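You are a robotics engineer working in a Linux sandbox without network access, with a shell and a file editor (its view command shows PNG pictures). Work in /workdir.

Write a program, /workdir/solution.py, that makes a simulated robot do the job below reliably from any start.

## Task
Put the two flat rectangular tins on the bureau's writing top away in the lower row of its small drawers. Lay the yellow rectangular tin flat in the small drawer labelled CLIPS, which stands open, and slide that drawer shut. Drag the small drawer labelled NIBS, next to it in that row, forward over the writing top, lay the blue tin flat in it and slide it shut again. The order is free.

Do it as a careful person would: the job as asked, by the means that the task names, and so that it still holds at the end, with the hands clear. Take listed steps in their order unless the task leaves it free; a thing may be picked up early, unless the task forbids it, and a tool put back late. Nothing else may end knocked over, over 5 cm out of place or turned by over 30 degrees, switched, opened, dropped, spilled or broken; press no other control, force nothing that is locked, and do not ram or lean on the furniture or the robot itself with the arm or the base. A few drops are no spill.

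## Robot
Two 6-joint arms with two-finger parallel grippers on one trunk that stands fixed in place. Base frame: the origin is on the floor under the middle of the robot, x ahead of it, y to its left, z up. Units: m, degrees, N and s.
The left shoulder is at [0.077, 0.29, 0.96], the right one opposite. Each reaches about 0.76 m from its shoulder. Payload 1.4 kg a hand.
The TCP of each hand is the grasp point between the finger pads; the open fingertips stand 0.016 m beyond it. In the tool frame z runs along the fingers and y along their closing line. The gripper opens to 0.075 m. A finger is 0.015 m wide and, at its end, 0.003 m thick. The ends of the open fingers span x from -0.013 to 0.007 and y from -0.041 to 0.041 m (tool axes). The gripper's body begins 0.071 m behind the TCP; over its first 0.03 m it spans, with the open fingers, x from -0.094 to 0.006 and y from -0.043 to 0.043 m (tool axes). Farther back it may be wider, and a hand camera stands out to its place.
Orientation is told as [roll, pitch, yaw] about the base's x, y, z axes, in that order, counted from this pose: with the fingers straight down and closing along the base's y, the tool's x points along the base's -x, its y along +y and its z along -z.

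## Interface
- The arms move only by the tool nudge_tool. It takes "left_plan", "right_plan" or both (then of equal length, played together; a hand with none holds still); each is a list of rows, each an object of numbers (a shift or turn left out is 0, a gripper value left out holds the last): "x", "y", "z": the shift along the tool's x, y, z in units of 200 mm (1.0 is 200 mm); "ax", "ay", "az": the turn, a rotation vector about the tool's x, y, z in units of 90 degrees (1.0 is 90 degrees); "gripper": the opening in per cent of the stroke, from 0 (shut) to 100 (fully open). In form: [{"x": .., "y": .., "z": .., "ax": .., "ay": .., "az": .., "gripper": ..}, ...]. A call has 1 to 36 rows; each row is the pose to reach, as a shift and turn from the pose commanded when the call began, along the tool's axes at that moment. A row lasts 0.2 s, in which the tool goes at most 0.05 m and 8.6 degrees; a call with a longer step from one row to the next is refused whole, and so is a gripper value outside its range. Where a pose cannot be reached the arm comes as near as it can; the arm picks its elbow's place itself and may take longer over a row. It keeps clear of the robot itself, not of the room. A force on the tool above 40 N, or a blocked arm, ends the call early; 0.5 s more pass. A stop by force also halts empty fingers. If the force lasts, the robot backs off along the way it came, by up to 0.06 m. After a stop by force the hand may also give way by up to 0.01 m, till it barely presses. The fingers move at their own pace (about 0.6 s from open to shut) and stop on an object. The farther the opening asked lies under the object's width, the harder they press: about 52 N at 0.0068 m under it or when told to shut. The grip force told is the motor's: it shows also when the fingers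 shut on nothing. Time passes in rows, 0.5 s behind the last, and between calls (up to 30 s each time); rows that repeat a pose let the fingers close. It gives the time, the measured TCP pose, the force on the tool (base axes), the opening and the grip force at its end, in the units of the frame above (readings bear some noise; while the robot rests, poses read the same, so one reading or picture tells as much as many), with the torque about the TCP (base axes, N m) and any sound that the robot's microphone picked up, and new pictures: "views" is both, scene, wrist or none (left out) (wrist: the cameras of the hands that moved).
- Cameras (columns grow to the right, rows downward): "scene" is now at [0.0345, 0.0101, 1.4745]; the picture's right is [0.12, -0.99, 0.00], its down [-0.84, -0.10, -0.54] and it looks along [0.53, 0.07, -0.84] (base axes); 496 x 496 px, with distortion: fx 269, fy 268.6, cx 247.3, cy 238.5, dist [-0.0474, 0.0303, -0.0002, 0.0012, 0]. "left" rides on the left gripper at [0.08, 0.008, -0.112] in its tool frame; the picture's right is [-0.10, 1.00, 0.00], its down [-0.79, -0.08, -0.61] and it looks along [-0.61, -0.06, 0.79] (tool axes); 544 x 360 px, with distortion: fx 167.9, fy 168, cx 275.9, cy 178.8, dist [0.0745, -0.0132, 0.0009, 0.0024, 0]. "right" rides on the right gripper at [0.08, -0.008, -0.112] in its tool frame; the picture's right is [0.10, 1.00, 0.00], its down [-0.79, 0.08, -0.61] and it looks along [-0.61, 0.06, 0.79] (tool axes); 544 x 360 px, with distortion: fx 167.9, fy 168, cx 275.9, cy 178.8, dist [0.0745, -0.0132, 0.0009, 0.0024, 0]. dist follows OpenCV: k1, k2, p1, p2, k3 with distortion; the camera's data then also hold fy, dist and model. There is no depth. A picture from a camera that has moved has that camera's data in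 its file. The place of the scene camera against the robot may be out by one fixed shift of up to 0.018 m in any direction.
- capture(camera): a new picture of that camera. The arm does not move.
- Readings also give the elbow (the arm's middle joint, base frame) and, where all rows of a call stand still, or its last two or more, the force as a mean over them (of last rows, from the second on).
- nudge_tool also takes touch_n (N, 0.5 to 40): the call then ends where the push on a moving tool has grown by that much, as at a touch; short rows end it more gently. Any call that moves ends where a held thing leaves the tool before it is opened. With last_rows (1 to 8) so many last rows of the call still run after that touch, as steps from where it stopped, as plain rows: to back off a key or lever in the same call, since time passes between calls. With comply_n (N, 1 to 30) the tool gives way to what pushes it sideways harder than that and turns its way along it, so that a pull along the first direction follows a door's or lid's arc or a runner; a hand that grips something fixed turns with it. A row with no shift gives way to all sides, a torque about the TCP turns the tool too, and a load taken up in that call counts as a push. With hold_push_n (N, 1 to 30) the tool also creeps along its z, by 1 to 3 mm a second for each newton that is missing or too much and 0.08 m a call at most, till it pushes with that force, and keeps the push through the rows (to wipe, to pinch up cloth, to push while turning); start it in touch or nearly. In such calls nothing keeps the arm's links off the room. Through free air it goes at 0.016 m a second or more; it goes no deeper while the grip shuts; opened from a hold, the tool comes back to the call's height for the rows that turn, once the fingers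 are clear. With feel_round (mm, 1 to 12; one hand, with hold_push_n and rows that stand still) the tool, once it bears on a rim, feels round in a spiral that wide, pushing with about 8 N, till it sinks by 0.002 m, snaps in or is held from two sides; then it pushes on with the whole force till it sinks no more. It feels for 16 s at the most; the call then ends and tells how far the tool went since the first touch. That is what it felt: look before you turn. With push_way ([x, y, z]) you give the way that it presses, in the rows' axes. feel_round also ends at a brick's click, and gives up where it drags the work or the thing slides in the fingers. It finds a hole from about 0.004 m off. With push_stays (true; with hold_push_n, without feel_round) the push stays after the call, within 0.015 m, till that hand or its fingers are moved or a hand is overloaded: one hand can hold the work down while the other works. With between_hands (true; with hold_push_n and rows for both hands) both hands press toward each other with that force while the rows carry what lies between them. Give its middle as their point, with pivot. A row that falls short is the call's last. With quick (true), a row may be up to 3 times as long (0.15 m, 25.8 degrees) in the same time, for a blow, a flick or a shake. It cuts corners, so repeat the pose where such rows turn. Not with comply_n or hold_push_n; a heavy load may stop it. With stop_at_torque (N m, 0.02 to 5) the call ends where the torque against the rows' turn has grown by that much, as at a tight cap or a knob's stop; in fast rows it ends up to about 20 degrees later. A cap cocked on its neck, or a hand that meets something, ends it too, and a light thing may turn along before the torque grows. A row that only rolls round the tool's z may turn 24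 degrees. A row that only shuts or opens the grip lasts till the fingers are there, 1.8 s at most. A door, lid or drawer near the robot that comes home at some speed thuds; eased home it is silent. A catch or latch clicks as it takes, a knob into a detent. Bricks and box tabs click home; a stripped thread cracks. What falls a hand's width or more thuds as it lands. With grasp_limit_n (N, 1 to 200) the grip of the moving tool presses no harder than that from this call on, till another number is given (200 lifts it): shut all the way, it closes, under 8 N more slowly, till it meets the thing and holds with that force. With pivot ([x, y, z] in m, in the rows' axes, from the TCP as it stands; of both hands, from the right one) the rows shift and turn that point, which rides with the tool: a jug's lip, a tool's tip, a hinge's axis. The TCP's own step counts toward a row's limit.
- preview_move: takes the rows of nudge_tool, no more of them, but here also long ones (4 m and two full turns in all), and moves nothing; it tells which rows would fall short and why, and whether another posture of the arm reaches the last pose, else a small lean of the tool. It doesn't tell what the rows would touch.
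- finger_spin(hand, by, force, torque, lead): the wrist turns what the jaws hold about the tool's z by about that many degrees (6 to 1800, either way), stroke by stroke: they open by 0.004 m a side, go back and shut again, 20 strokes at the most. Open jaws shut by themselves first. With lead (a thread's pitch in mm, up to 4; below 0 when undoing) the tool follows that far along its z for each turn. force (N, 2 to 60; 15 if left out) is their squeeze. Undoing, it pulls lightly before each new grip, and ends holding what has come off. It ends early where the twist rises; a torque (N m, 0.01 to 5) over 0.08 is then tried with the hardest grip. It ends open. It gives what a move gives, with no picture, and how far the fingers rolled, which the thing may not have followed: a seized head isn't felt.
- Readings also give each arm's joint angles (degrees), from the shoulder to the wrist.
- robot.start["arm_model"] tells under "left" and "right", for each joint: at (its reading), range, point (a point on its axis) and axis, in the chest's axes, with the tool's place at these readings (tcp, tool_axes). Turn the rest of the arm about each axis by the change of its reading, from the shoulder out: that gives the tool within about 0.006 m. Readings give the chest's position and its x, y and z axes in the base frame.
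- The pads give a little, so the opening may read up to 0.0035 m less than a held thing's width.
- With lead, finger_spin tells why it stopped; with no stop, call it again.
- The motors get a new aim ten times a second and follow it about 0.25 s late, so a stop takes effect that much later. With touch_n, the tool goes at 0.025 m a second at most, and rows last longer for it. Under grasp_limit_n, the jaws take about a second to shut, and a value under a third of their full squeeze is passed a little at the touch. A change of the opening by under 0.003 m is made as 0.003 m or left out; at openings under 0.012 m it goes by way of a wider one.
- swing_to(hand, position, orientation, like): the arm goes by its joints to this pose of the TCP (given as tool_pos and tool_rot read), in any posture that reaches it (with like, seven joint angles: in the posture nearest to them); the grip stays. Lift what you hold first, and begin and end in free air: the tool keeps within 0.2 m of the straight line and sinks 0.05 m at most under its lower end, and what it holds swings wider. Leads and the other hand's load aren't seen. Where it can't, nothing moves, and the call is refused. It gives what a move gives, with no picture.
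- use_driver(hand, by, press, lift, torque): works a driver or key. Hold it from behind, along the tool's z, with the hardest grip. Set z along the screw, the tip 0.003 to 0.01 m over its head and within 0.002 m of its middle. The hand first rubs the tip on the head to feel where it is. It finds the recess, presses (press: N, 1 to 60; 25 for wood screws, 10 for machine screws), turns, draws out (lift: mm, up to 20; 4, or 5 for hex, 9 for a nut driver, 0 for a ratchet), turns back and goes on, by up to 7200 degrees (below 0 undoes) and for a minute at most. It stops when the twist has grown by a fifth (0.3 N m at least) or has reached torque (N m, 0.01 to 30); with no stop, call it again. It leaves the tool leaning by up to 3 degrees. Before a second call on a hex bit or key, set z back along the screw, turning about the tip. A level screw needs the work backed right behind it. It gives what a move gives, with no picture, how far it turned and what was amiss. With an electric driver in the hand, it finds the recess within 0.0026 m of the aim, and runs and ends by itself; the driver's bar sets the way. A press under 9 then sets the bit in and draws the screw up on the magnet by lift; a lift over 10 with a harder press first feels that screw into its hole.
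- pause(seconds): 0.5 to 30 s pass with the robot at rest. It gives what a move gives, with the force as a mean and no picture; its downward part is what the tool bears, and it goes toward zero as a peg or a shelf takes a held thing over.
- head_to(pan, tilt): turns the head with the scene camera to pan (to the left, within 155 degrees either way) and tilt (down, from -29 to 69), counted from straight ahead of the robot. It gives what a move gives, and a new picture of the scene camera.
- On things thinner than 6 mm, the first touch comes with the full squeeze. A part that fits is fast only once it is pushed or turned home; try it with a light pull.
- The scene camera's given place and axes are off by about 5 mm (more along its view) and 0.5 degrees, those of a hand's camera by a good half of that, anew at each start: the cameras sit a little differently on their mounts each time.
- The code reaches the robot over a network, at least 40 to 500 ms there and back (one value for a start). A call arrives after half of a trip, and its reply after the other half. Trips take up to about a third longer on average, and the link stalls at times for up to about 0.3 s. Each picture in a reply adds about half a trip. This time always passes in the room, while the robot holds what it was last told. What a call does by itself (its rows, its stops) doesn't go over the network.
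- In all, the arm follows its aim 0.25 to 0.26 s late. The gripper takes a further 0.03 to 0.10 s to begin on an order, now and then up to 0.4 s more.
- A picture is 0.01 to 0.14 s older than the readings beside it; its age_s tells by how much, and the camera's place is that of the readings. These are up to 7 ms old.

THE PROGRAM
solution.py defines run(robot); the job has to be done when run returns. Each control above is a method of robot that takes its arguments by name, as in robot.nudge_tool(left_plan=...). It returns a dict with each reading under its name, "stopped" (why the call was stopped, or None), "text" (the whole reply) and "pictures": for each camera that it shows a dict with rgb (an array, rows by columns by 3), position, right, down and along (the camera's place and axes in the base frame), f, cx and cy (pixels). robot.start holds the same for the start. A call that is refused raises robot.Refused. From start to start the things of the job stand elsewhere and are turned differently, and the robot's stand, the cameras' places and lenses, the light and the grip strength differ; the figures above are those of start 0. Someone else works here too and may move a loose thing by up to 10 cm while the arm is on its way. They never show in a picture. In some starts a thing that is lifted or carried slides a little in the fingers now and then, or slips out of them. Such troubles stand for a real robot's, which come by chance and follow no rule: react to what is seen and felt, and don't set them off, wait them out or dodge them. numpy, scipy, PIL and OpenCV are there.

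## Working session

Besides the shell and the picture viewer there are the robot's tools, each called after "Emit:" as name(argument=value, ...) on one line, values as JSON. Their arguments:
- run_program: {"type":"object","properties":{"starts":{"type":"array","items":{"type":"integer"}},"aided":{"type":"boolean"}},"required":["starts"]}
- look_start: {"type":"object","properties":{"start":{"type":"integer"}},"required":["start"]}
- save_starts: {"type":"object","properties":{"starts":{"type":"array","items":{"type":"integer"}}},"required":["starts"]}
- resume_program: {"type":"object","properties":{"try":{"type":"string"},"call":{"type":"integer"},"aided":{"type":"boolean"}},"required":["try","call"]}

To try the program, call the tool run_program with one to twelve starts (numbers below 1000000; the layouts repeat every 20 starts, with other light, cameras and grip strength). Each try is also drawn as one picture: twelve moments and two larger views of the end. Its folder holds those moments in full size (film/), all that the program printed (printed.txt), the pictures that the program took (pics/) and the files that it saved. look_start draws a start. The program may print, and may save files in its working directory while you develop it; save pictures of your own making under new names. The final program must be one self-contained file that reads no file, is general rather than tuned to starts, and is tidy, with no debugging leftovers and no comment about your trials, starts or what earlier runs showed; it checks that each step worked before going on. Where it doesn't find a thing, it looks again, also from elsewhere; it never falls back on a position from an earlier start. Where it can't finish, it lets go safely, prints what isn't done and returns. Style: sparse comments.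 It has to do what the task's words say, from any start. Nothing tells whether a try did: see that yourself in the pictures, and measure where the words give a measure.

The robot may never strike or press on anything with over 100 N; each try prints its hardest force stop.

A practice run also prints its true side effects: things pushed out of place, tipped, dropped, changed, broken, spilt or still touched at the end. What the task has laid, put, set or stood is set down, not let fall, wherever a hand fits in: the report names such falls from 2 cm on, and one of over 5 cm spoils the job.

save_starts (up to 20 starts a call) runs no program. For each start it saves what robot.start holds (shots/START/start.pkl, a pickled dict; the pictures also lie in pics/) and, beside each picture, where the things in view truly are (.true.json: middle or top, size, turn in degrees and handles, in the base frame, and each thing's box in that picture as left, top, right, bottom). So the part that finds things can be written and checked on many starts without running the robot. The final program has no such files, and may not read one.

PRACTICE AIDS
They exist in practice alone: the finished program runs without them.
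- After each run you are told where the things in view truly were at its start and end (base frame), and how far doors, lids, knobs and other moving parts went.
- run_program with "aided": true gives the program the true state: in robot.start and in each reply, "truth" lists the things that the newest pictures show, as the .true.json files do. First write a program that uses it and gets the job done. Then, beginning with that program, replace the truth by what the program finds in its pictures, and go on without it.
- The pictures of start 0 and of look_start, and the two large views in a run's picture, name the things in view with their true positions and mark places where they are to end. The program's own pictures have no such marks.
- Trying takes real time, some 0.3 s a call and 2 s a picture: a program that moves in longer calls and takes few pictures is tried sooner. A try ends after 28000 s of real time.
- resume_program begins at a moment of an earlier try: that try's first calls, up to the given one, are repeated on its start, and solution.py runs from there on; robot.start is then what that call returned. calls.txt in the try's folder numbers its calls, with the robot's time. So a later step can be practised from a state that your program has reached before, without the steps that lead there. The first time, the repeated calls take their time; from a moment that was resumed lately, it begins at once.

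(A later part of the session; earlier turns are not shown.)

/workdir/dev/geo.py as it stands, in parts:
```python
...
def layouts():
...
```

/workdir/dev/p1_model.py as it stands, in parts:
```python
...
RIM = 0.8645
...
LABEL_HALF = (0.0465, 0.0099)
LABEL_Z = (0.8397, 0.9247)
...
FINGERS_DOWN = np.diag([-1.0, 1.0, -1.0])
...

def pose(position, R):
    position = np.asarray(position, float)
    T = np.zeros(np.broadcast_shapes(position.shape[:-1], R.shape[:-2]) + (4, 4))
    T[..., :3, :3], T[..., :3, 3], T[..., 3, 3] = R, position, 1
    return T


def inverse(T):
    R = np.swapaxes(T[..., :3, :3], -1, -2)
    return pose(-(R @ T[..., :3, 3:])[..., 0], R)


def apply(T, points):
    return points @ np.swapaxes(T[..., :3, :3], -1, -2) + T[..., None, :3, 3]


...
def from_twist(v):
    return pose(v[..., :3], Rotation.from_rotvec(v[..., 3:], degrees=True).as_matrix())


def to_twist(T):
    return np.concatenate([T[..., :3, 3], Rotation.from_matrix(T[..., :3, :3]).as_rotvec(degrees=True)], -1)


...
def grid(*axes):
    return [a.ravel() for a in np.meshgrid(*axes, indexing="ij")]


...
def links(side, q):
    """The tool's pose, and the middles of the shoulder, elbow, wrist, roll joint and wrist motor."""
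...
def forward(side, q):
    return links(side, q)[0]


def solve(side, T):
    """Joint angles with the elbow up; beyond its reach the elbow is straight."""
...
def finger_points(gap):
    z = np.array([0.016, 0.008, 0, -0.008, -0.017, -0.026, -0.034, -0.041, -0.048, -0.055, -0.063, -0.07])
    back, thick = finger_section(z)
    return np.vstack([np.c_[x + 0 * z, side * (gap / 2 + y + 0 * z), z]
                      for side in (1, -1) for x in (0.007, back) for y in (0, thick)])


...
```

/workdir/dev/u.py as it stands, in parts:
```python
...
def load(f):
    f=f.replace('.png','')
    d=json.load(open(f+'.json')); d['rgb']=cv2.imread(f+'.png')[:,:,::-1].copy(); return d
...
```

View /workdir/m0.png

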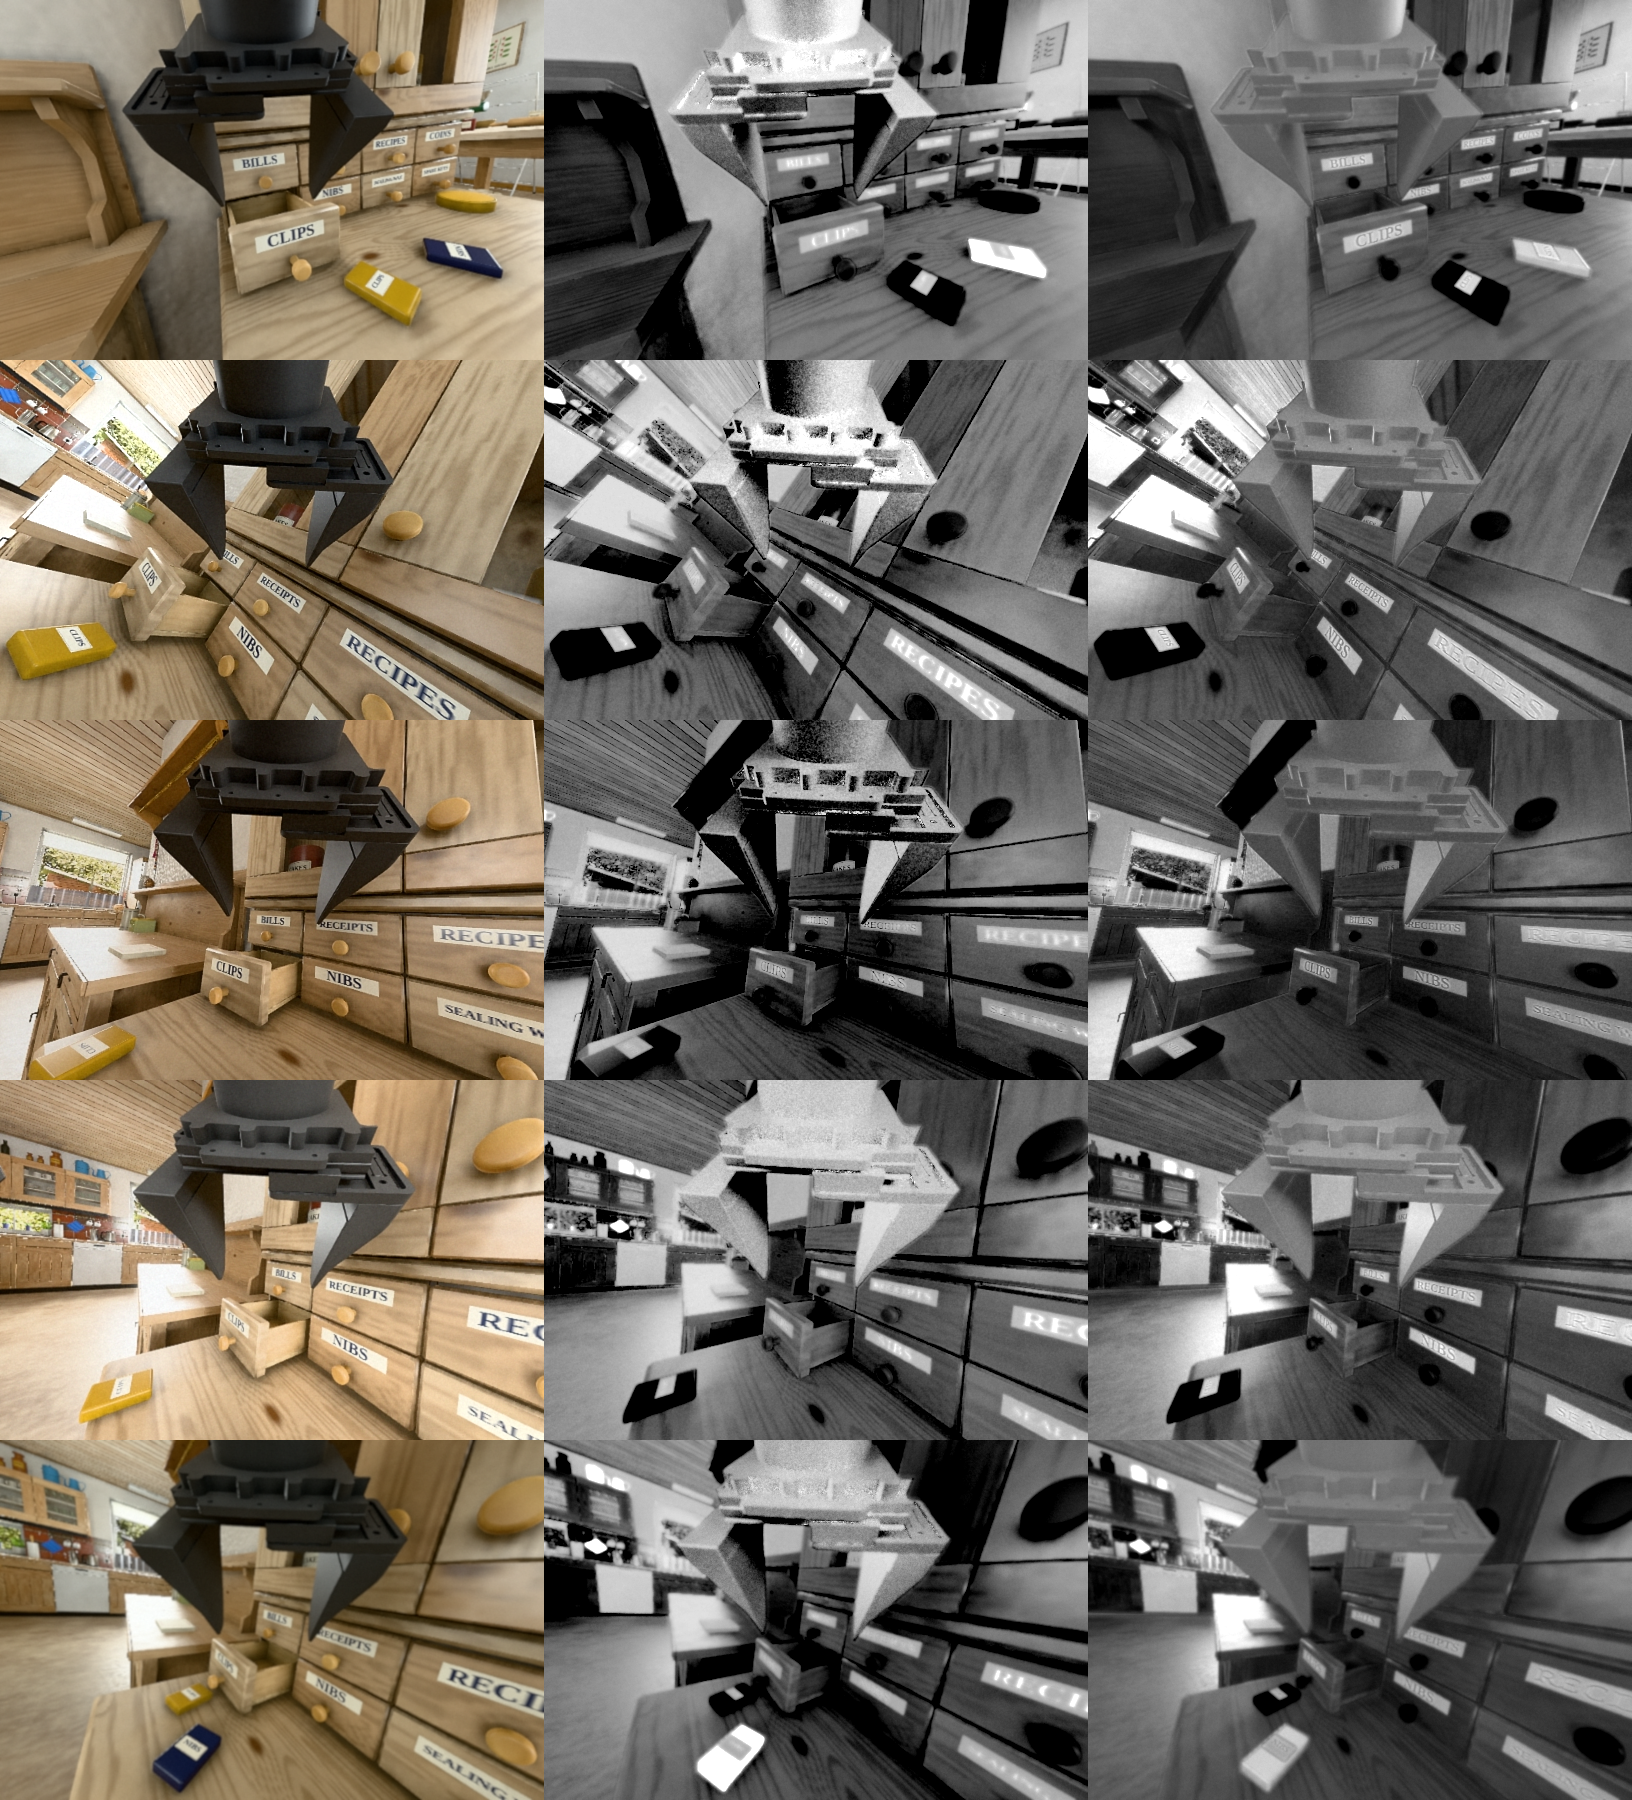

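```bash
cd /workdir && cat > dev/p2_see.py <<'E'
from p1_model import *  # BUILD-DROP


# ---------------------------------------------------------------- pictures

class View:
    """A picture with its lens and the pose that is told for its camera."""

    def __init__(self, picture):
        self.rgb = np.asarray(picture["rgb"], np.float32)
        u, _, v = np.linalg.svd(np.array([picture["right"], picture["down"], picture["along"]]).T)
        self.T = pose(picture["position"], u @ v)
        self.focus = np.array([picture["f"], picture.get("fy", picture["f"])])
        self.centre = np.array([picture["cx"], picture["cy"]])
        self.dist = np.array(picture.get("dist", np.zeros(5)), float)
        self.free = np.ones(self.rgb.shape[:2], np.float32)

    def pixels(self, points):
        depth = np.maximum(points[..., 2], 1e-3)
        x, y = points[..., 0] / depth, points[..., 1] / depth
        r = np.minimum(x * x + y * y, 4.0)
        k1, k2, p1, p2, k3 = self.dist
        gain = 1 + r * (k1 + r * (k2 + r * k3)) + 2 * (p1 * np.clip(y, -2, 2) + p2 * np.clip(x, -2, 2))
        return np.stack([x * gain + p2 * r, y * gain + p1 * r], -1) * self.focus + self.centre

    def shows(self, uv):
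        return sample(self.free, uv) > 0.99

    def mix(self, red, green, blue, blur=0.7):
        return cv2.GaussianBlur(self.rgb @ np.float32([red, green, blue]), (0, 0), blur)

    def paper(self, blur=0.7):
        """High on labels, on their ink as on their paper, and low on wood."""
        return self.mix(-1, 0, 1.37, blur)


def sample(image, uv):
    flat = np.clip(uv, -9, 9999).reshape(-1, 2).astype(np.float32)
    padded = np.pad(flat, ((0, -len(flat) % 1024), (0, 0))).reshape(-1, 1024, 2)
    values = cv2.remap(image, padded, None, cv2.INTER_LINEAR)
    return values.reshape((-1,) + image.shape[2:])[:len(flat)].reshape(uv.shape[:-1] + image.shape[2:])


def hidden(eye, points, boxes):
    result = np.zeros(len(points), bool)
    for box in np.reshape(boxes, (-1, 3, 2)):
        s = (box - eye[:, None]) / (points - eye + 1e-9)[..., None]
        enter, leave = s.min(-1).max(-1), s.max(-1).min(-1)
        result |= (enter < leave) & (enter < 0.985) & (leave > 0)
    return result


def search(score, spread, count=400, rounds=5, seed=0):
    """The best parameters near zero, by drawing ever closer round the best ones so far."""
    rng = np.random.default_rng(seed)
    best, width = np.zeros((1, len(spread))), 1.0
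    for _ in range(rounds):
        drawn = best[rng.integers(len(best), size=count)] + rng.normal(size=(count, len(spread))) * spread * width
        drawn = np.vstack([best, drawn])
        best, width = drawn[np.argsort(-score(drawn))[:8]], width * 0.55
    return best[0]


def fit_edges(view, image, place, start, covariance, reaches, contrast):
    """Fits a model to the edges of a picture that are brighter inside than outside.

    place(parameters) gives points on the model's edges, points further along them and points
    outside them, in the camera's frame. Returns the parameters, their covariance and the edges found.
    """
    p, prior = np.array(start, float), np.linalg.inv(covariance)
    steps = np.sqrt(np.diag(covariance)) * 0.01
    for reach in reaches:
        uv, ahead, outside = view.pixels(place(p))
        normal = (ahead - uv)[:, ::-1] * [1, -1]
        normal *= (np.sign(((outside - uv) * normal).sum(1)) / (np.linalg.norm(normal, axis=1) + 1e-9))[:, None]
        offsets = np.arange(-reach - 1.5, reach + 1.6, 0.5)
        track = uv[:, None] + normal[:, None] * offsets[:, None]
        profile = sample(image, track)
        drop = profile[:, :-4] - profile[:, 4:]
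        at = 1 + np.argmax((drop * np.exp(-0.35 * (offsets[2:-2] / reach) ** 2))[:, 1:-1], axis=1)
        before, peak, after = (drop[np.arange(len(uv)), at + k] for k in (-1, 0, 1))
        miss = offsets[at + 2] + 0.25 * np.clip((after - before) / np.maximum(2 * peak - before - after, 1e-6), -2, 2)
        good = view.shows(track).all(1) & (peak > contrast) & (peak >= np.maximum(before, after))
        J = np.stack([((view.pixels(place(p + d)[0]) - uv) * normal).sum(1) / d.sum() for d in np.diag(steps)], 1)
        move = np.zeros(len(p))
        for scale in (reach, reach / 2, reach / 4, reach / 4):
            weight = good * np.minimum(peak / (3 * contrast), 1) / (1 + ((miss - J @ move) / max(scale, 0.5)) ** 2) ** 2
            information = prior + (J.T * weight) @ J
            move = np.linalg.solve(information, (J.T * weight) @ miss - prior @ (p - start))
        p = p + move
    return p, np.linalg.inv(information), good & (abs(miss - J @ move) < 1.0)


# ---------------------------------------------------------------- the bureau

def label_edges(along=9, across=3):
    """Points on the rims of the eight labels, their outward directions, and which drawer each is on."""
    rim = [((0, s, side), (0, 0, side)) for s in np.linspace(-0.88, 0.88, along) for side in (1, -1)]
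    rim += [((0, side, s), (0, side, 0)) for s in np.linspace(-0.55, 0.55, across) for side in (1, -1)]
    points, outward = np.array(rim).transpose(1, 0, 2)
    middles = np.array([(0, y, z) for z in LABEL_Z for y in (0.15, 0, -0.15, -0.3)])
    points = (middles[:, None] + points * (0, *LABEL_HALF)).reshape(-1, 3)
    return points, np.tile(outward, (8, 1)), np.repeat(np.arange(8), len(rim))
E
cat > dev/a1.py <<'E'
import sys,pickle,time
from p2_see import *
import geo
np.set_printoptions(suppress=True,linewidth=200,precision=2)
def read(r,h): return pose(r[h+'_tool_pos'],Rotation.from_euler('xyz',r[h+'_tool_rot'],degrees=True).as_matrix()@FINGERS_DOWN)
def mask(view,tool_in_cam,gap,grow=9):
    fp=finger_points(gap); n=len(fp)//2
    parts=[fp[:n],fp[n:],np.c_[tuple(grid([.009,-.094],[-.066,.066],[-.056,-.07]))],np.c_[tuple(grid([.006,-.094],[-.045,.045],[-.06,-.095]))],np.c_[tuple(grid([-.014,-.07],[-.03,.03],[-.09,-.16]))]]
    m=np.zeros(view.free.shape,np.uint8)
    for P in parts: cv2.fillConvexPoly(m,cv2.convexHull(view.pixels(apply(tool_in_cam,P)).astype(np.int32)),1)
    view.free=1-cv2.dilate(m,np.ones((2*grow+1,)*2,np.uint8)).astype(np.float32)
P0,OUT,WHICH=label_edges()
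def locate(view,C,slid):
    P=P0.copy(); P[WHICH==0,0]-=slid[0]; P[WHICH==1,0]-=slid[1]
    boxes=[(-s,0,y-.073,y+.073,.783,.85) for s,y in zip(slid,(.15,0))]+[(-s,-s+.018,y-.073,y+.073,.783,RIM) for s,y in zip(slid,(.15,0))]
    ok=~hidden(C[:3,3],P,boxes)&view.shows(view.pixels(apply(inverse(C),P)))
    if ok.sum()<12: return None
    P=P[ok];O=OUT[ok]; img=view.paper(1.0)
    two=np.stack([P-O*.004,P+O*.004]).reshape(-1,3)
    spread=np.array([.008]*3+[2.]*3)
    def score(v):
        uv=view.pixels(apply(inverse(C@from_twist(v)),two)); x=sample(img,uv).reshape(len(v),2,-1); s=view.shows(uv).reshape(len(v),2,-1).all(1)
        return (np.clip(x[:,0]-x[:,1],-40,40)*s).mean(1)-.3*((v/spread)**2).sum(1)
    v=search(score,spread,600,6)
    three=np.stack([P,P+np.cross(O,[1,0,0])*.002,P+O*.002])
    C1=C@from_twist(v)
    p,cov,inl=fit_edges(view,view.paper(),lambda p:apply(inverse(C1@from_twist(p)),three),np.zeros(6),np.diag((spread*2)**2),(4,3,2,2),8)
    return C1@from_twist(p),cov,inl,P
if __name__=='__main__':
  D=[]
  for s in (0,1,8,11,12,19):
    i,log=pickle.load(open(f'../runs/006_start{s}/log.pkl','rb')); L=geo.layouts()[i]; B=pose(L['O'],L['Rb']); ims=[]
    for r in log[1:]:
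        h=r.get('hand')
        if h is None or h not in r['pictures'] or 'scene' in r['pictures']: continue
        v=View(r['pictures'][h]); T=read(r,h); mask(v,inverse(v.T)@T,.075)
        C=inverse(B)@v.T; t=time.time(); res=locate(v,C,(.112,0))
        im=v.rgb[:,:,::-1].astype(np.uint8).copy(); im[v.free<1]//=2
        if res:
            C1,cov,inl,P=res; e=to_twist(inverse(C)@C1)
            print(s,h[0],'%3d/%3d'%(inl.sum(),len(inl)),((C1-C)[:3,3]*1000).round(1),(C[:3,:3]@e[3:]).round(1),'sd',(np.sqrt(np.diag(cov))*([1000]*3+[1]*3)).round(1),'%.2f'%(time.time()-t))
            for uv,k in zip(v.pixels(apply(inverse(C1),P)),inl): cv2.circle(im,tuple(np.round(uv).astype(int)),1,(0,255,0) if k else (0,0,255),-1)
            D.append(dict(s=s,h=h,T=T,cam=v.T,true=B@C1,cov=cov,n=inl.sum(),N=len(inl),qdes=r['qdes'],qprev=r['qprev'],q=np.delete(r[h+'_joint angles'],2),B=B))
        ims.append(cv2.rotate(im,cv2.ROTATE_180))
    while len(ims)%4: ims.append(ims[0]*0)
    cv2.imwrite(f'/tmp/loc{s}.png',np.vstack([np.hstack(ims[j:j+4]) for j in range(0,len(ims),4)]))
  pickle.dump(D,open('loc.pkl','wb'))
E
cd dev && python3 a1.py
```

```text
0 l 123/161 [-1.2 -3.7  6.6] [ 1.7 -3.6 -0.6] sd [1.7 0.9 1.4 0.2 0.1 0.5] 0.15
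0 l  87/102 [0.9 2.1 3.1] [ 2.2 -3.3 -0.8] sd [2.9 3.1 2.1 0.4 0.4 0.4] 0.09
0 l 125/149 [ 1.4 -0.6 -2. ] [ 1.5 -3.9 -1.5] sd [2.  2.9 0.8 0.4 0.3 0.3] 0.10
0 l  94/120 [-0.7 -4.8  5.1] [ 1.5 -3.7 -1.6] sd [0.7 1.4 1.  0.2 0.1 0.3] 0.10
0 l  94/120 [-0.8  3.   2.7] [ 2.6 -2.6 -1.1] sd [1.7 2.  1.5 0.4 0.2 0.2] 0.10
0 l 109/136 [-0.7 -0.7 -0.6] [ 2.1 -2.9 -1.9] sd [0.9 2.  1.6 0.4 0.1 0.2] 0.12
0 l 123/148 [ 0.4 -1.6  5. ] [ 1.5 -4.2 -0.2] sd [0.8 1.3 0.8 0.1 0.1 0.2] 0.11
0 l  86/116 [ 2.9 -1.2  0.8] [ 1.4 -4.1 -1.2] sd [1.8 1.7 1.1 0.2 0.2 0.3] 0.10
0 r  61/ 70 [-6.3  2.  -1.6] [-1.6 -1.1 -0.6] sd [1.  2.4 0.7 0.5 0.2 0.3] 0.05
0 r  92/104 [-6.3 -0.5  2.8] [-0.9 -1.4 -1. ] sd [1.7 1.3 0.7 0.3 0.3 0.2] 0.09
0 r  38/ 47 [-1.3 -4.   0.4] [-0.9 -1.7 -1.2] sd [1.5 2.  1.2 0.6 0.4 0.4] 0.03
0 r  68/ 75 [-3.7 -3.1  0.8] [-1.1 -1.6 -1. ] sd [3.  2.4 2.4 0.4 0.6 0.2] 0.05
0 r 108/126 [-4.6  1.4  0.8] [-1.3 -1.9 -0.1] sd [2.2 2.2 0.9 0.4 0.3 0.1] 0.09
0 r  61/ 72 [-2.2 -1.2  1.9] [-1.4 -2.2 -0.8] sd [4.1 4.1 2.4 0.6 0.7 0.4] 0.05
0 r  98/121 [-4.5 -1.2  2. ] [-1.4 -1.5 -0.7] sd [2.3 2.2 0.9 0.4 0.3 0.2] 0.09
0 r  66/ 72 [-2.7  0.2  2.8] [-1.3 -2.3  0.1] sd [4.  4.8 1.8 0.7 0.7 0.5] 0.05
1 r 106/126 [-1.3  6.5 -1.5] [ 2.3  1.4 -0.3] sd [3.7 3.2 2.6 0.5 0.6 0.2] 0.07
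1 r  19/ 27 [-4.6  2.8 -1.4] [ 1.4  1.4 -1.8] sd [1.5 2.9 3.4 0.5 0.7 0.4] 0.02
1 r 100/123 [-2.5  6.4 -3.5] [2.6 1.  0. ] sd [2.4 2.1 0.9 0.4 0.4 0.3] 0.06
1 r  42/ 53 [-0.4  7.2 -2.9] [ 1.9  1.4 -1.5] sd [6.1 4.2 8.  0.6 1.5 0.4] 0.03
1 r  47/ 60 [-4.3  3.3 -2.5] [ 2.   1.4 -0.9] sd [1.9 2.7 1.7 0.6 0.5 0.3] 0.03
1 r 138/158 [ 2.7  8.3 -2. ] [ 2.8  0.6 -0. ] sd [2.1 2.4 1.  0.4 0.3 0.1] 0.08
1 r  54/ 60 [-3.5  3.1 -2. ] [ 2.1  1.6 -0.4] sd [2.2 2.5 1.8 0.6 0.6 0.3] 0.04
1 r  40/ 68 [ 1.2  7.6 -1.2] [ 2.7  0.6 -1.1] sd [2.9 2.3 1.5 0.5 0.4 0.1] 0.04
1 r  79/ 90 [-3.5  3.2 -2.6] [2.3 1.5 0.1] sd [2.2 2.2 1.3 0.4 0.4 0.3] 0.05
1 r  61/ 75 [-5.2 -0.  -6.4] [ 2.2  1.2 -1.5] sd [4.  3.  2.8 0.5 0.8 0.4] 0.04
1 r 106/137 [0.8 7.5 0.3] [2.5 1.  0.5] sd [1.8 2.  1.3 0.4 0.3 0.1] 0.07
1 r  72/ 90 [-4.1  3.8 -2.3] [ 2.2  1.3 -1.5] sd [4.  3.7 3.  0.5 0.7 0.4] 0.04
1 r  79/ 96 [ 1.6  8.  -0.7] [ 2.6  0.7 -1.4] sd [2.  2.  1.2 0.4 0.3 0.1] 0.05
1 r  65/ 86 [ 0.1  5.1 -6.2] [ 2.9  0.9 -0.3] sd [2.5 1.8 1.4 0.4 0.6 0.3] 0.05
8 r  39/ 43 [-3.9 -3.9 -6.4] [-2.9 -0.2 -1. ] sd [1.5 1.6 0.9 0.5 0.3 0.3] 0.03
8 r  39/ 51 [-4.4 -1.6  0.9] [-2.8 -0.3 -0.6] sd [6.3 5.8 3.4 0.8 1.2 0.8] 0.03
8 r  57/ 76 [-4.5 -0.1 -3.6] [-2.8 -1.  -1.7] sd [3.9 2.9 1.4 0.5 0.7 0.4] 0.04
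8 r  44/ 70 [-3.5 -2.2 -5.5] [-2.6 -1.1 -1.2] sd [3.1 3.7 1.2 0.6 0.6 0.5] 0.04
8 r  37/ 53 [-2.6  0.9 -4.1] [-2.5 -1.7 -1.4] sd [7.  4.2 5.4 0.7 1.5 0.3] 0.03
8 r  18/ 27 [-4.4 -1.3  2.9] [-2.7  0.1 -0.7] sd [7.4 9.2 7.4 1.5 2.3 1.5] 0.02
8 r  66/ 75 [-0.5 -0.  -7. ] [-2.9 -0.2 -1.4] sd [3.  3.3 1.8 0.6 0.6 0.4] 0.05
8 r  60/ 76 [-6.9 -0.9 -4.5] [-2.8 -0.8 -1.5] sd [4.2 4.9 1.4 0.7 0.6 0.7] 0.05
8 r  67/ 83 [ 0.6 -0.7 -7.8] [-2.4 -1.2 -1.3] sd [2.3 3.2 2.  0.5 0.4 0.4] 0.05
8 r  58/ 78 [-3.7 -2.1 -6.5] [-2.4 -0.4 -0.9] sd [3.8 4.  1.4 0.7 0.6 0.6] 0.05
8 r  25/ 44 [-2.5  0.9  1.9] [-2.6 -1.5 -1.2] sd [8.1 5.9 4.8 0.8 1.5 0.6] 0.03
8 r  33/ 48 [-3.1 -2.  -8.2] [-2.4 -0.  -0.8] sd [1.3 1.7 1.3 0.5 0.4 0.4] 0.03
8 r  65/ 90 [-6.9 -0.3 -0.1] [-3.  -0.3 -1.1] sd [3.2 2.6 0.9 0.4 0.5 0.5] 0.05
8 r  50/ 69 [-3.1  3.1 -2.7] [-3.1 -1.5 -1.3] sd [6.4 6.  3.8 0.8 1.  0.5] 0.04
11 l  35/ 43 [ 3.9  2.2 -4.5] [-0.1 -2.  -1.8] sd [2.7 5.6 2.3 0.8 0.5 0.7] 0.03
11 l  50/ 67 [4.8 2.1 0.2] [ 0.3 -1.3 -2. ] sd [1.9 7.8 4.5 1.3 0.3 0.5] 0.04
11 l 106/132 [3.2 1.9 4.4] [ 0.6 -1.2 -1.5] sd [2.8 5.  1.6 0.8 0.3 0.5] 0.07
11 l  74/ 97 [1.2 1.3 0. ] [ 0.3 -1.7 -1.7] sd [1.8 4.  2.3 0.7 0.3 0.2] 0.06
11 l  34/ 54 [4.8 2.5 0.2] [ 0.1 -1.5 -1.8] sd [2.9 3.4 1.1 0.5 0.4 0.5] 0.03
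11 l  85/104 [ 2.2  3.3 -1.9] [ 0.5 -2.1 -1.7] sd [3.1 3.6 1.  0.5 0.4 0.4] 0.06
11 l  90/110 [ 3.7 -0.3  1.7] [ 0.2 -1.7 -1.2] sd [3.5 4.  1.  0.5 0.4 0.6] 0.06
11 l 108/126 [ 2.7 -0.7  3.4] [ 0.7 -2.1 -1.2] sd [2.1 4.1 1.4 0.5 0.3 0.7] 0.06
11 r  83/111 [ 5.1 -1.3 -3.7] [-1.5  0.4 -0.8] sd [2.4 2.9 1.1 0.5 0.3 0.1] 0.06
11 r 107/141 [ 3.6  0.2 -2.1] [-1.4  0.3 -0.7] sd [1.8 1.9 0.7 0.4 0.3 0.2] 0.07
11 r  63/ 77 [ 3.7 -0.3 -3.4] [-1.9  0.3 -0.8] sd [2.3 2.2 1.9 0.4 0.5 0.2] 0.04
11 r  85/103 [-0.8  4.  -3.6] [-1.6  0.4 -1.1] sd [2.7 2.3 0.9 0.4 0.4 0.4] 0.06
11 r  80/ 98 [ 3.6 -1.9 -3.2] [-1.8  0.6 -0.7] sd [1.2 1.  0.5 0.3 0.2 0.1] 0.06
11 r  94/105 [ 5.9 -3.2 -6.5] [-1.5  0.2 -0.9] sd [2.5 3.1 1.3 0.5 0.4 0.2] 0.06
11 r 111/127 [ 4.7  0.3 -4.1] [-1.8  0.  -0.8] sd [2.2 2.3 1.2 0.4 0.4 0.2] 0.06
11 r  32/ 44 [ 3.  -0.2 -4.3] [-1.8  0.3 -0.1] sd [5.8 8.  3.8 1.1 1.1 0.9] 0.03
12 l 156/178 [-11.1  -4.8   5.3] [-0.9 -2.2  1.3] sd [0.8 1.2 0.8 0.2 0.1 0.3] 0.12
12 l  76/ 94 [-11.8  -7.5  -3.5] [-1.6 -3.   1.1] sd [2.7 3.4 1.6 0.5 0.4 0.5] 0.05
12 l  62/ 70 [ -8.  -10.   -0.7] [-1.3 -2.8  0.8] sd [2.3 4.  2.8 0.6 0.3 0.4] 0.05
12 l  75/ 94 [-11.9  -6.5   1.1] [-1.5 -2.5  1.4] sd [3.1 5.9 0.9 0.6 0.4 0.9] 0.06
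12 l 115/131 [-11.6  -7.    3. ] [-2.  -1.5  0.7] sd [2.4 6.6 1.4 0.8 0.4 0.6] 0.08
12 l 118/133 [-10.9  -8.4   4. ] [-1.7 -2.4  0.9] sd [2.  2.5 1.2 0.3 0.3 0.3] 0.07
12 l 137/150 [-11.3  -6.2   4.6] [-2.  -1.9  0.9] sd [1.1 1.2 0.6 0.2 0.2 0.2] 0.09
12 l 124/140 [-9.4 -9.5  3. ] [-2.1 -2.5  0.3] sd [1.7 1.8 1.2 0.3 0.2 0.2] 0.07
12 r  37/ 41 [-3.8 -5.8 -6. ] [4.1 0.1 0.2] sd [2.5 3.2 2.1 0.8 0.7 0.4] 0.03
12 r 100/116 [-4.4 -3.7  2. ] [ 3.2 -1.6  2.1] sd [2.9 2.  1.  0.3 0.4 0.3] 0.07
12 r 102/119 [-2.4 -2.6 -3.6] [ 4.4 -1.5  0.3] sd [2.6 3.3 1.5 0.5 0.4 0.2] 0.07
12 r  69/ 81 [-3.8 -1.3 -8.6] [ 5.  -1.6 -1.2] sd [4.3 3.7 3.3 0.6 0.7 0.2] 0.05
12 r  45/ 48 [-4.1 -4.7 -5.3] [3.9 0.2 0. ] sd [1.7 2.5 1.5 0.6 0.5 0.4] 0.03
12 r  53/ 72 [-3.4 -7.3  1.3] [ 3.1 -1.1  2.2] sd [1.9 1.4 0.7 0.4 0.4 0.3] 0.04
12 r  60/ 68 [ 2.3 -0.2 -1.9] [ 5.5 -3.1 -2.1] sd [3.5 3.5 5.1 0.7 0.7 0.1] 0.04
12 r 100/123 [-15.2 -12.  -12.1] [2.  1.  2.8] sd [1.7 1.5 1.1 0.3 0.3 0.1] 0.07
19 r  80/ 95 [-1.5 -0.4 -9.5] [-3.3 -3.5 -1.3] sd [1.9 1.8 0.8 0.4 0.3 0.3] 0.05
19 r  66/ 85 [ 3.   2.  -5.9] [-2.9 -4.  -0.5] sd [4.7 5.  1.9 0.6 0.7 0.7] 0.05
19 r  87/109 [-2.6 -0.3 -9.1] [-3.4 -3.9 -0.3] sd [3.4 2.7 0.8 0.4 0.5 0.5] 0.06
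19 r 102/120 [ 6.3  1.3 -7.6] [-2.2 -4.6 -0.9] sd [3.  2.8 1.2 0.4 0.4 0.4] 0.07
19 r  64/ 81 [-0.1 -3.  -9.4] [-3.1 -4.1  0.1] sd [5.5 3.8 1.8 0.6 0.9 0.6] 0.04
19 r  46/ 69 [ -1.2   0.8 -11.5] [-3.4 -3.8 -0.8] sd [3.7 5.1 1.1 0.9 0.6 0.8] 0.05
19 r  31/ 48 [  4.9 -10.7  -7.8] [-4.7 -2.5  1.1] sd [ 6.3 11.1  7.   1.6  1.4  1.2] 0.04
19 r  48/ 63 [ 2.4  1.2 -5.2] [-2.5 -3.8  0. ] sd [4.1 4.5 2.3 0.7 0.7 0.5] 0.04
19 r  29/ 41 [-3.2  2.2 -2.4] [-3.6 -3.1 -0.5] sd [3.5 4.3 2.5 0.8 0.9 0.9] 0.03
19 r  36/ 53 [-2.7 -0.2 -8. ] [-3.8 -2.8 -1.6] sd [1.4 1.6 1.1 0.5 0.4 0.3] 0.03
19 r 101/126 [ 3.6 -2.2 -8.5] [-2.7 -4.6  0.8] sd [2.5 2.2 1.1 0.4 0.4 0.2] 0.06
19 r  66/100 [-0.6  0.6 -7.7] [-3.6 -2.7 -1.2] sd [1.3 1.7 0.8 0.4 0.3 0.3] 0.05
19 r  71/ 94 [ 2.1 -0.3 -6.8] [-3.1 -3.8 -1.2] sd [2.1 2.4 1.4 0.5 0.4 0.3] 0.05
19 r  63/ 72 [ 1.9 -2.3 -8.1] [-3.  -4.1  0.4] sd [6.1 4.8 2.7 0.7 1.1 0.5] 0.04
```

```bash
cd /workdir/dev && cat > a2.py <<'E'
import pickle
from p1_model import *
from scipy.optimize import least_squares
np.set_printoptions(suppress=True,linewidth=200,precision=2)
D=pickle.load(open('loc.pkl','rb'))
G={}
for d in D: G.setdefault((d['s'],d['h']),[]).append(d)
def grav(side,q):
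    # torque on the joints of a mass at the hand
    def h(q):
        T,J=links(side,q); return .8*(T[:3,3]+T[:3,:3]@[-.035,0,-.09])[2]+.5*J[3,2]+.5*J[2,2]+.7*J[1,2]
    return -np.array([(h(q+d)-h(q))/np.radians(.01) for d in np.eye(6)*.01])*9.8
for d in D:
    d['side']=1 if d['h']=='left' else -1; d['q']=solve(d['side'],d['T']); d['g']=grav(d['side'],d['q']); d['sg']=np.sign(d['qdes']-d['qprev']); d['W']=np.linalg.cholesky(np.linalg.inv(d['cov']*.25)).T
print(np.array([d['g'] for d in D]).mean(0),np.array([d['g'] for d in D]).std(0))
keys=list(G)
def resid(x,mode,show=False):
    out=[]; sag=x[:6]*('s' in mode); back=x[6:12]*('b' in mode); E=[]
    for k,key in enumerate(keys):
        p=x[12+12*k:24+12*k]
        for d in G[key]:
            C=forward(d['side'],d['q']+p[:6]+sag*d['g']+back*d['sg'])@inverse(d['T'])@d['cam']@from_twist(p[6:]*([.001]*3+[1]*3))
            e=to_twist(inverse(d['true'])@C); out.append(d['W']@e); E.append(e)
        out.append(p/([2]*6+[3]*3+[.3]*3))
    out.append(x[:12]/3)
    if show: return np.array(E)
    return np.concatenate(out)
for mode in ('','s','b','sb'):
    r=least_squares(resid,np.zeros(12+12*len(keys)),args=(mode,),loss='soft_l1',max_nfev=12)
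    E=resid(r.x,mode,True)
    print(mode,'cost',r.cost,'sag',r.x[:6],'back',r.x[6:12],'rms',np.sqrt((E**2).mean(0))*([1000]*3+[1]*3))
    if mode in('','sb'):
        for k,key in enumerate(keys): print(key,r.x[12+12*k:24+12*k])
E
time python3 a2.py
```

```text
[ 0.    8.32  5.14  0.92 -0.06  0.  ] [0.   2.18 0.33 0.32 0.12 0.01]
 cost 4753.133671280712 sag [0. 0. 0. 0. 0. 0.] back [0. 0. 0. 0. 0. 0.] rms [5.53 3.71 4.53 0.98 0.84 0.86]
(0, 'left') [ 0.36 -0.75 -0.32 -0.05  0.35 -1.05  0.02  0.09 -0.04 -0.06 -0.33  1.01]
(0, 'right') [-0.13 -0.4   0.01  0.11  0.61 -0.57 -0.03  0.04 -0.13 -0.   -0.23 -0.8 ]
(1, 'right') [-0.05  0.27  0.01 -0.06 -1.04  1.11  0.05 -0.06  0.04  0.1   0.18  1.4 ]
(8, 'right') [ 0.17  0.34  0.71  1.05  0.37 -0.07 -0.01  0.02 -0.12  0.1  -0.46 -0.41]
(11, 'left') [ 0.29 -0.39 -0.34 -0.14  0.06 -0.6   0.01  0.05  0.01 -0.01 -0.34  0.47]
(11, 'right') [-0.29  0.44  0.22  0.15  0.38 -0.41 -0.02  0.    0.11 -0.08  0.04 -0.44]
(12, 'left') [ 0.11 -0.72 -0.32 -0.31 -0.02  0.34 -0.03  0.06 -0.1  -0.57  0.18 -0.19]
(12, 'right') [-0.11 -0.02 -0.18 -0.16 -0.62  0.49  0.02 -0.01  0.01 -0.21  0.19  0.7 ]
(19, 'right') [ 0.16  0.15  0.53  1.11  0.8  -1.04 -0.01  0.13 -0.01 -0.33  0.14 -1.2 ]
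s cost 6386.452246406133 sag [ 0.   -0.01 -0.04  0.18 -0.18  0.01] back [ 0.  0.  0.  0. -0.  0.] rms [5.45 4.19 4.49 1.07 0.82 1.32]
b cost 3933.224942967885 sag [0. 0. 0. 0. 0. 0.] back [-0.09  0.03  0.05  0.07 -0.11 -0.05] rms [4.86 3.74 4.41 0.84 0.78 0.56]
sb cost 8672.931459891743 sag [ 0.   -0.1   0.11  0.13 -0.08  0.  ] back [-0.17  0.11 -0.18  0.07 -0.1  -0.21] rms [5.77 5.9  4.78 1.28 0.93 2.08]
(0, 'left') [ 0.29 -0.39 -0.28 -0.12 -0.01 -0.31  0.    0.04  0.   -0.07 -0.14  0.27]
(0, 'right') [-0.26 -0.19 -0.07 -0.    0.31 -0.21 -0.03  0.01 -0.05 -0.   -0.16 -0.31]
(1, 'right') [ 0.13  0.24  0.07 -0.03 -0.53  0.35  0.02 -0.04  0.04  0.1   0.2   0.54]
(8, 'right') [ 0.02  0.43  0.57  0.5   0.1   0.03 -0.01 -0.02 -0.06  0.18 -0.22 -0.1 ]
(11, 'left') [ 0.37 -0.3  -0.38 -0.25 -0.1  -0.22 -0.02  0.03  0.03 -0.12 -0.2   0.17]
(11, 'right') [-0.05  0.39  0.25  0.15  0.06 -0.16 -0.01 -0.02  0.03  0.1   0.04 -0.15]
(12, 'left') [ 0.19 -0.44 -0.36 -0.28 -0.09  0.08 -0.01  0.03  0.   -0.26 -0.   -0.07]
(12, 'right') [ 0.16  0.2   0.07  0.   -0.25  0.17  0.02 -0.02  0.02 -0.02  0.11  0.24]
(19, 'right') [ 0.06  0.04  0.21  0.39  0.26 -0.33 -0.01  0.04 -0.01 -0.1  -0.01 -0.4 ]
real	1m5.499s
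user	1m9.324s
sys	0m0.170s
```

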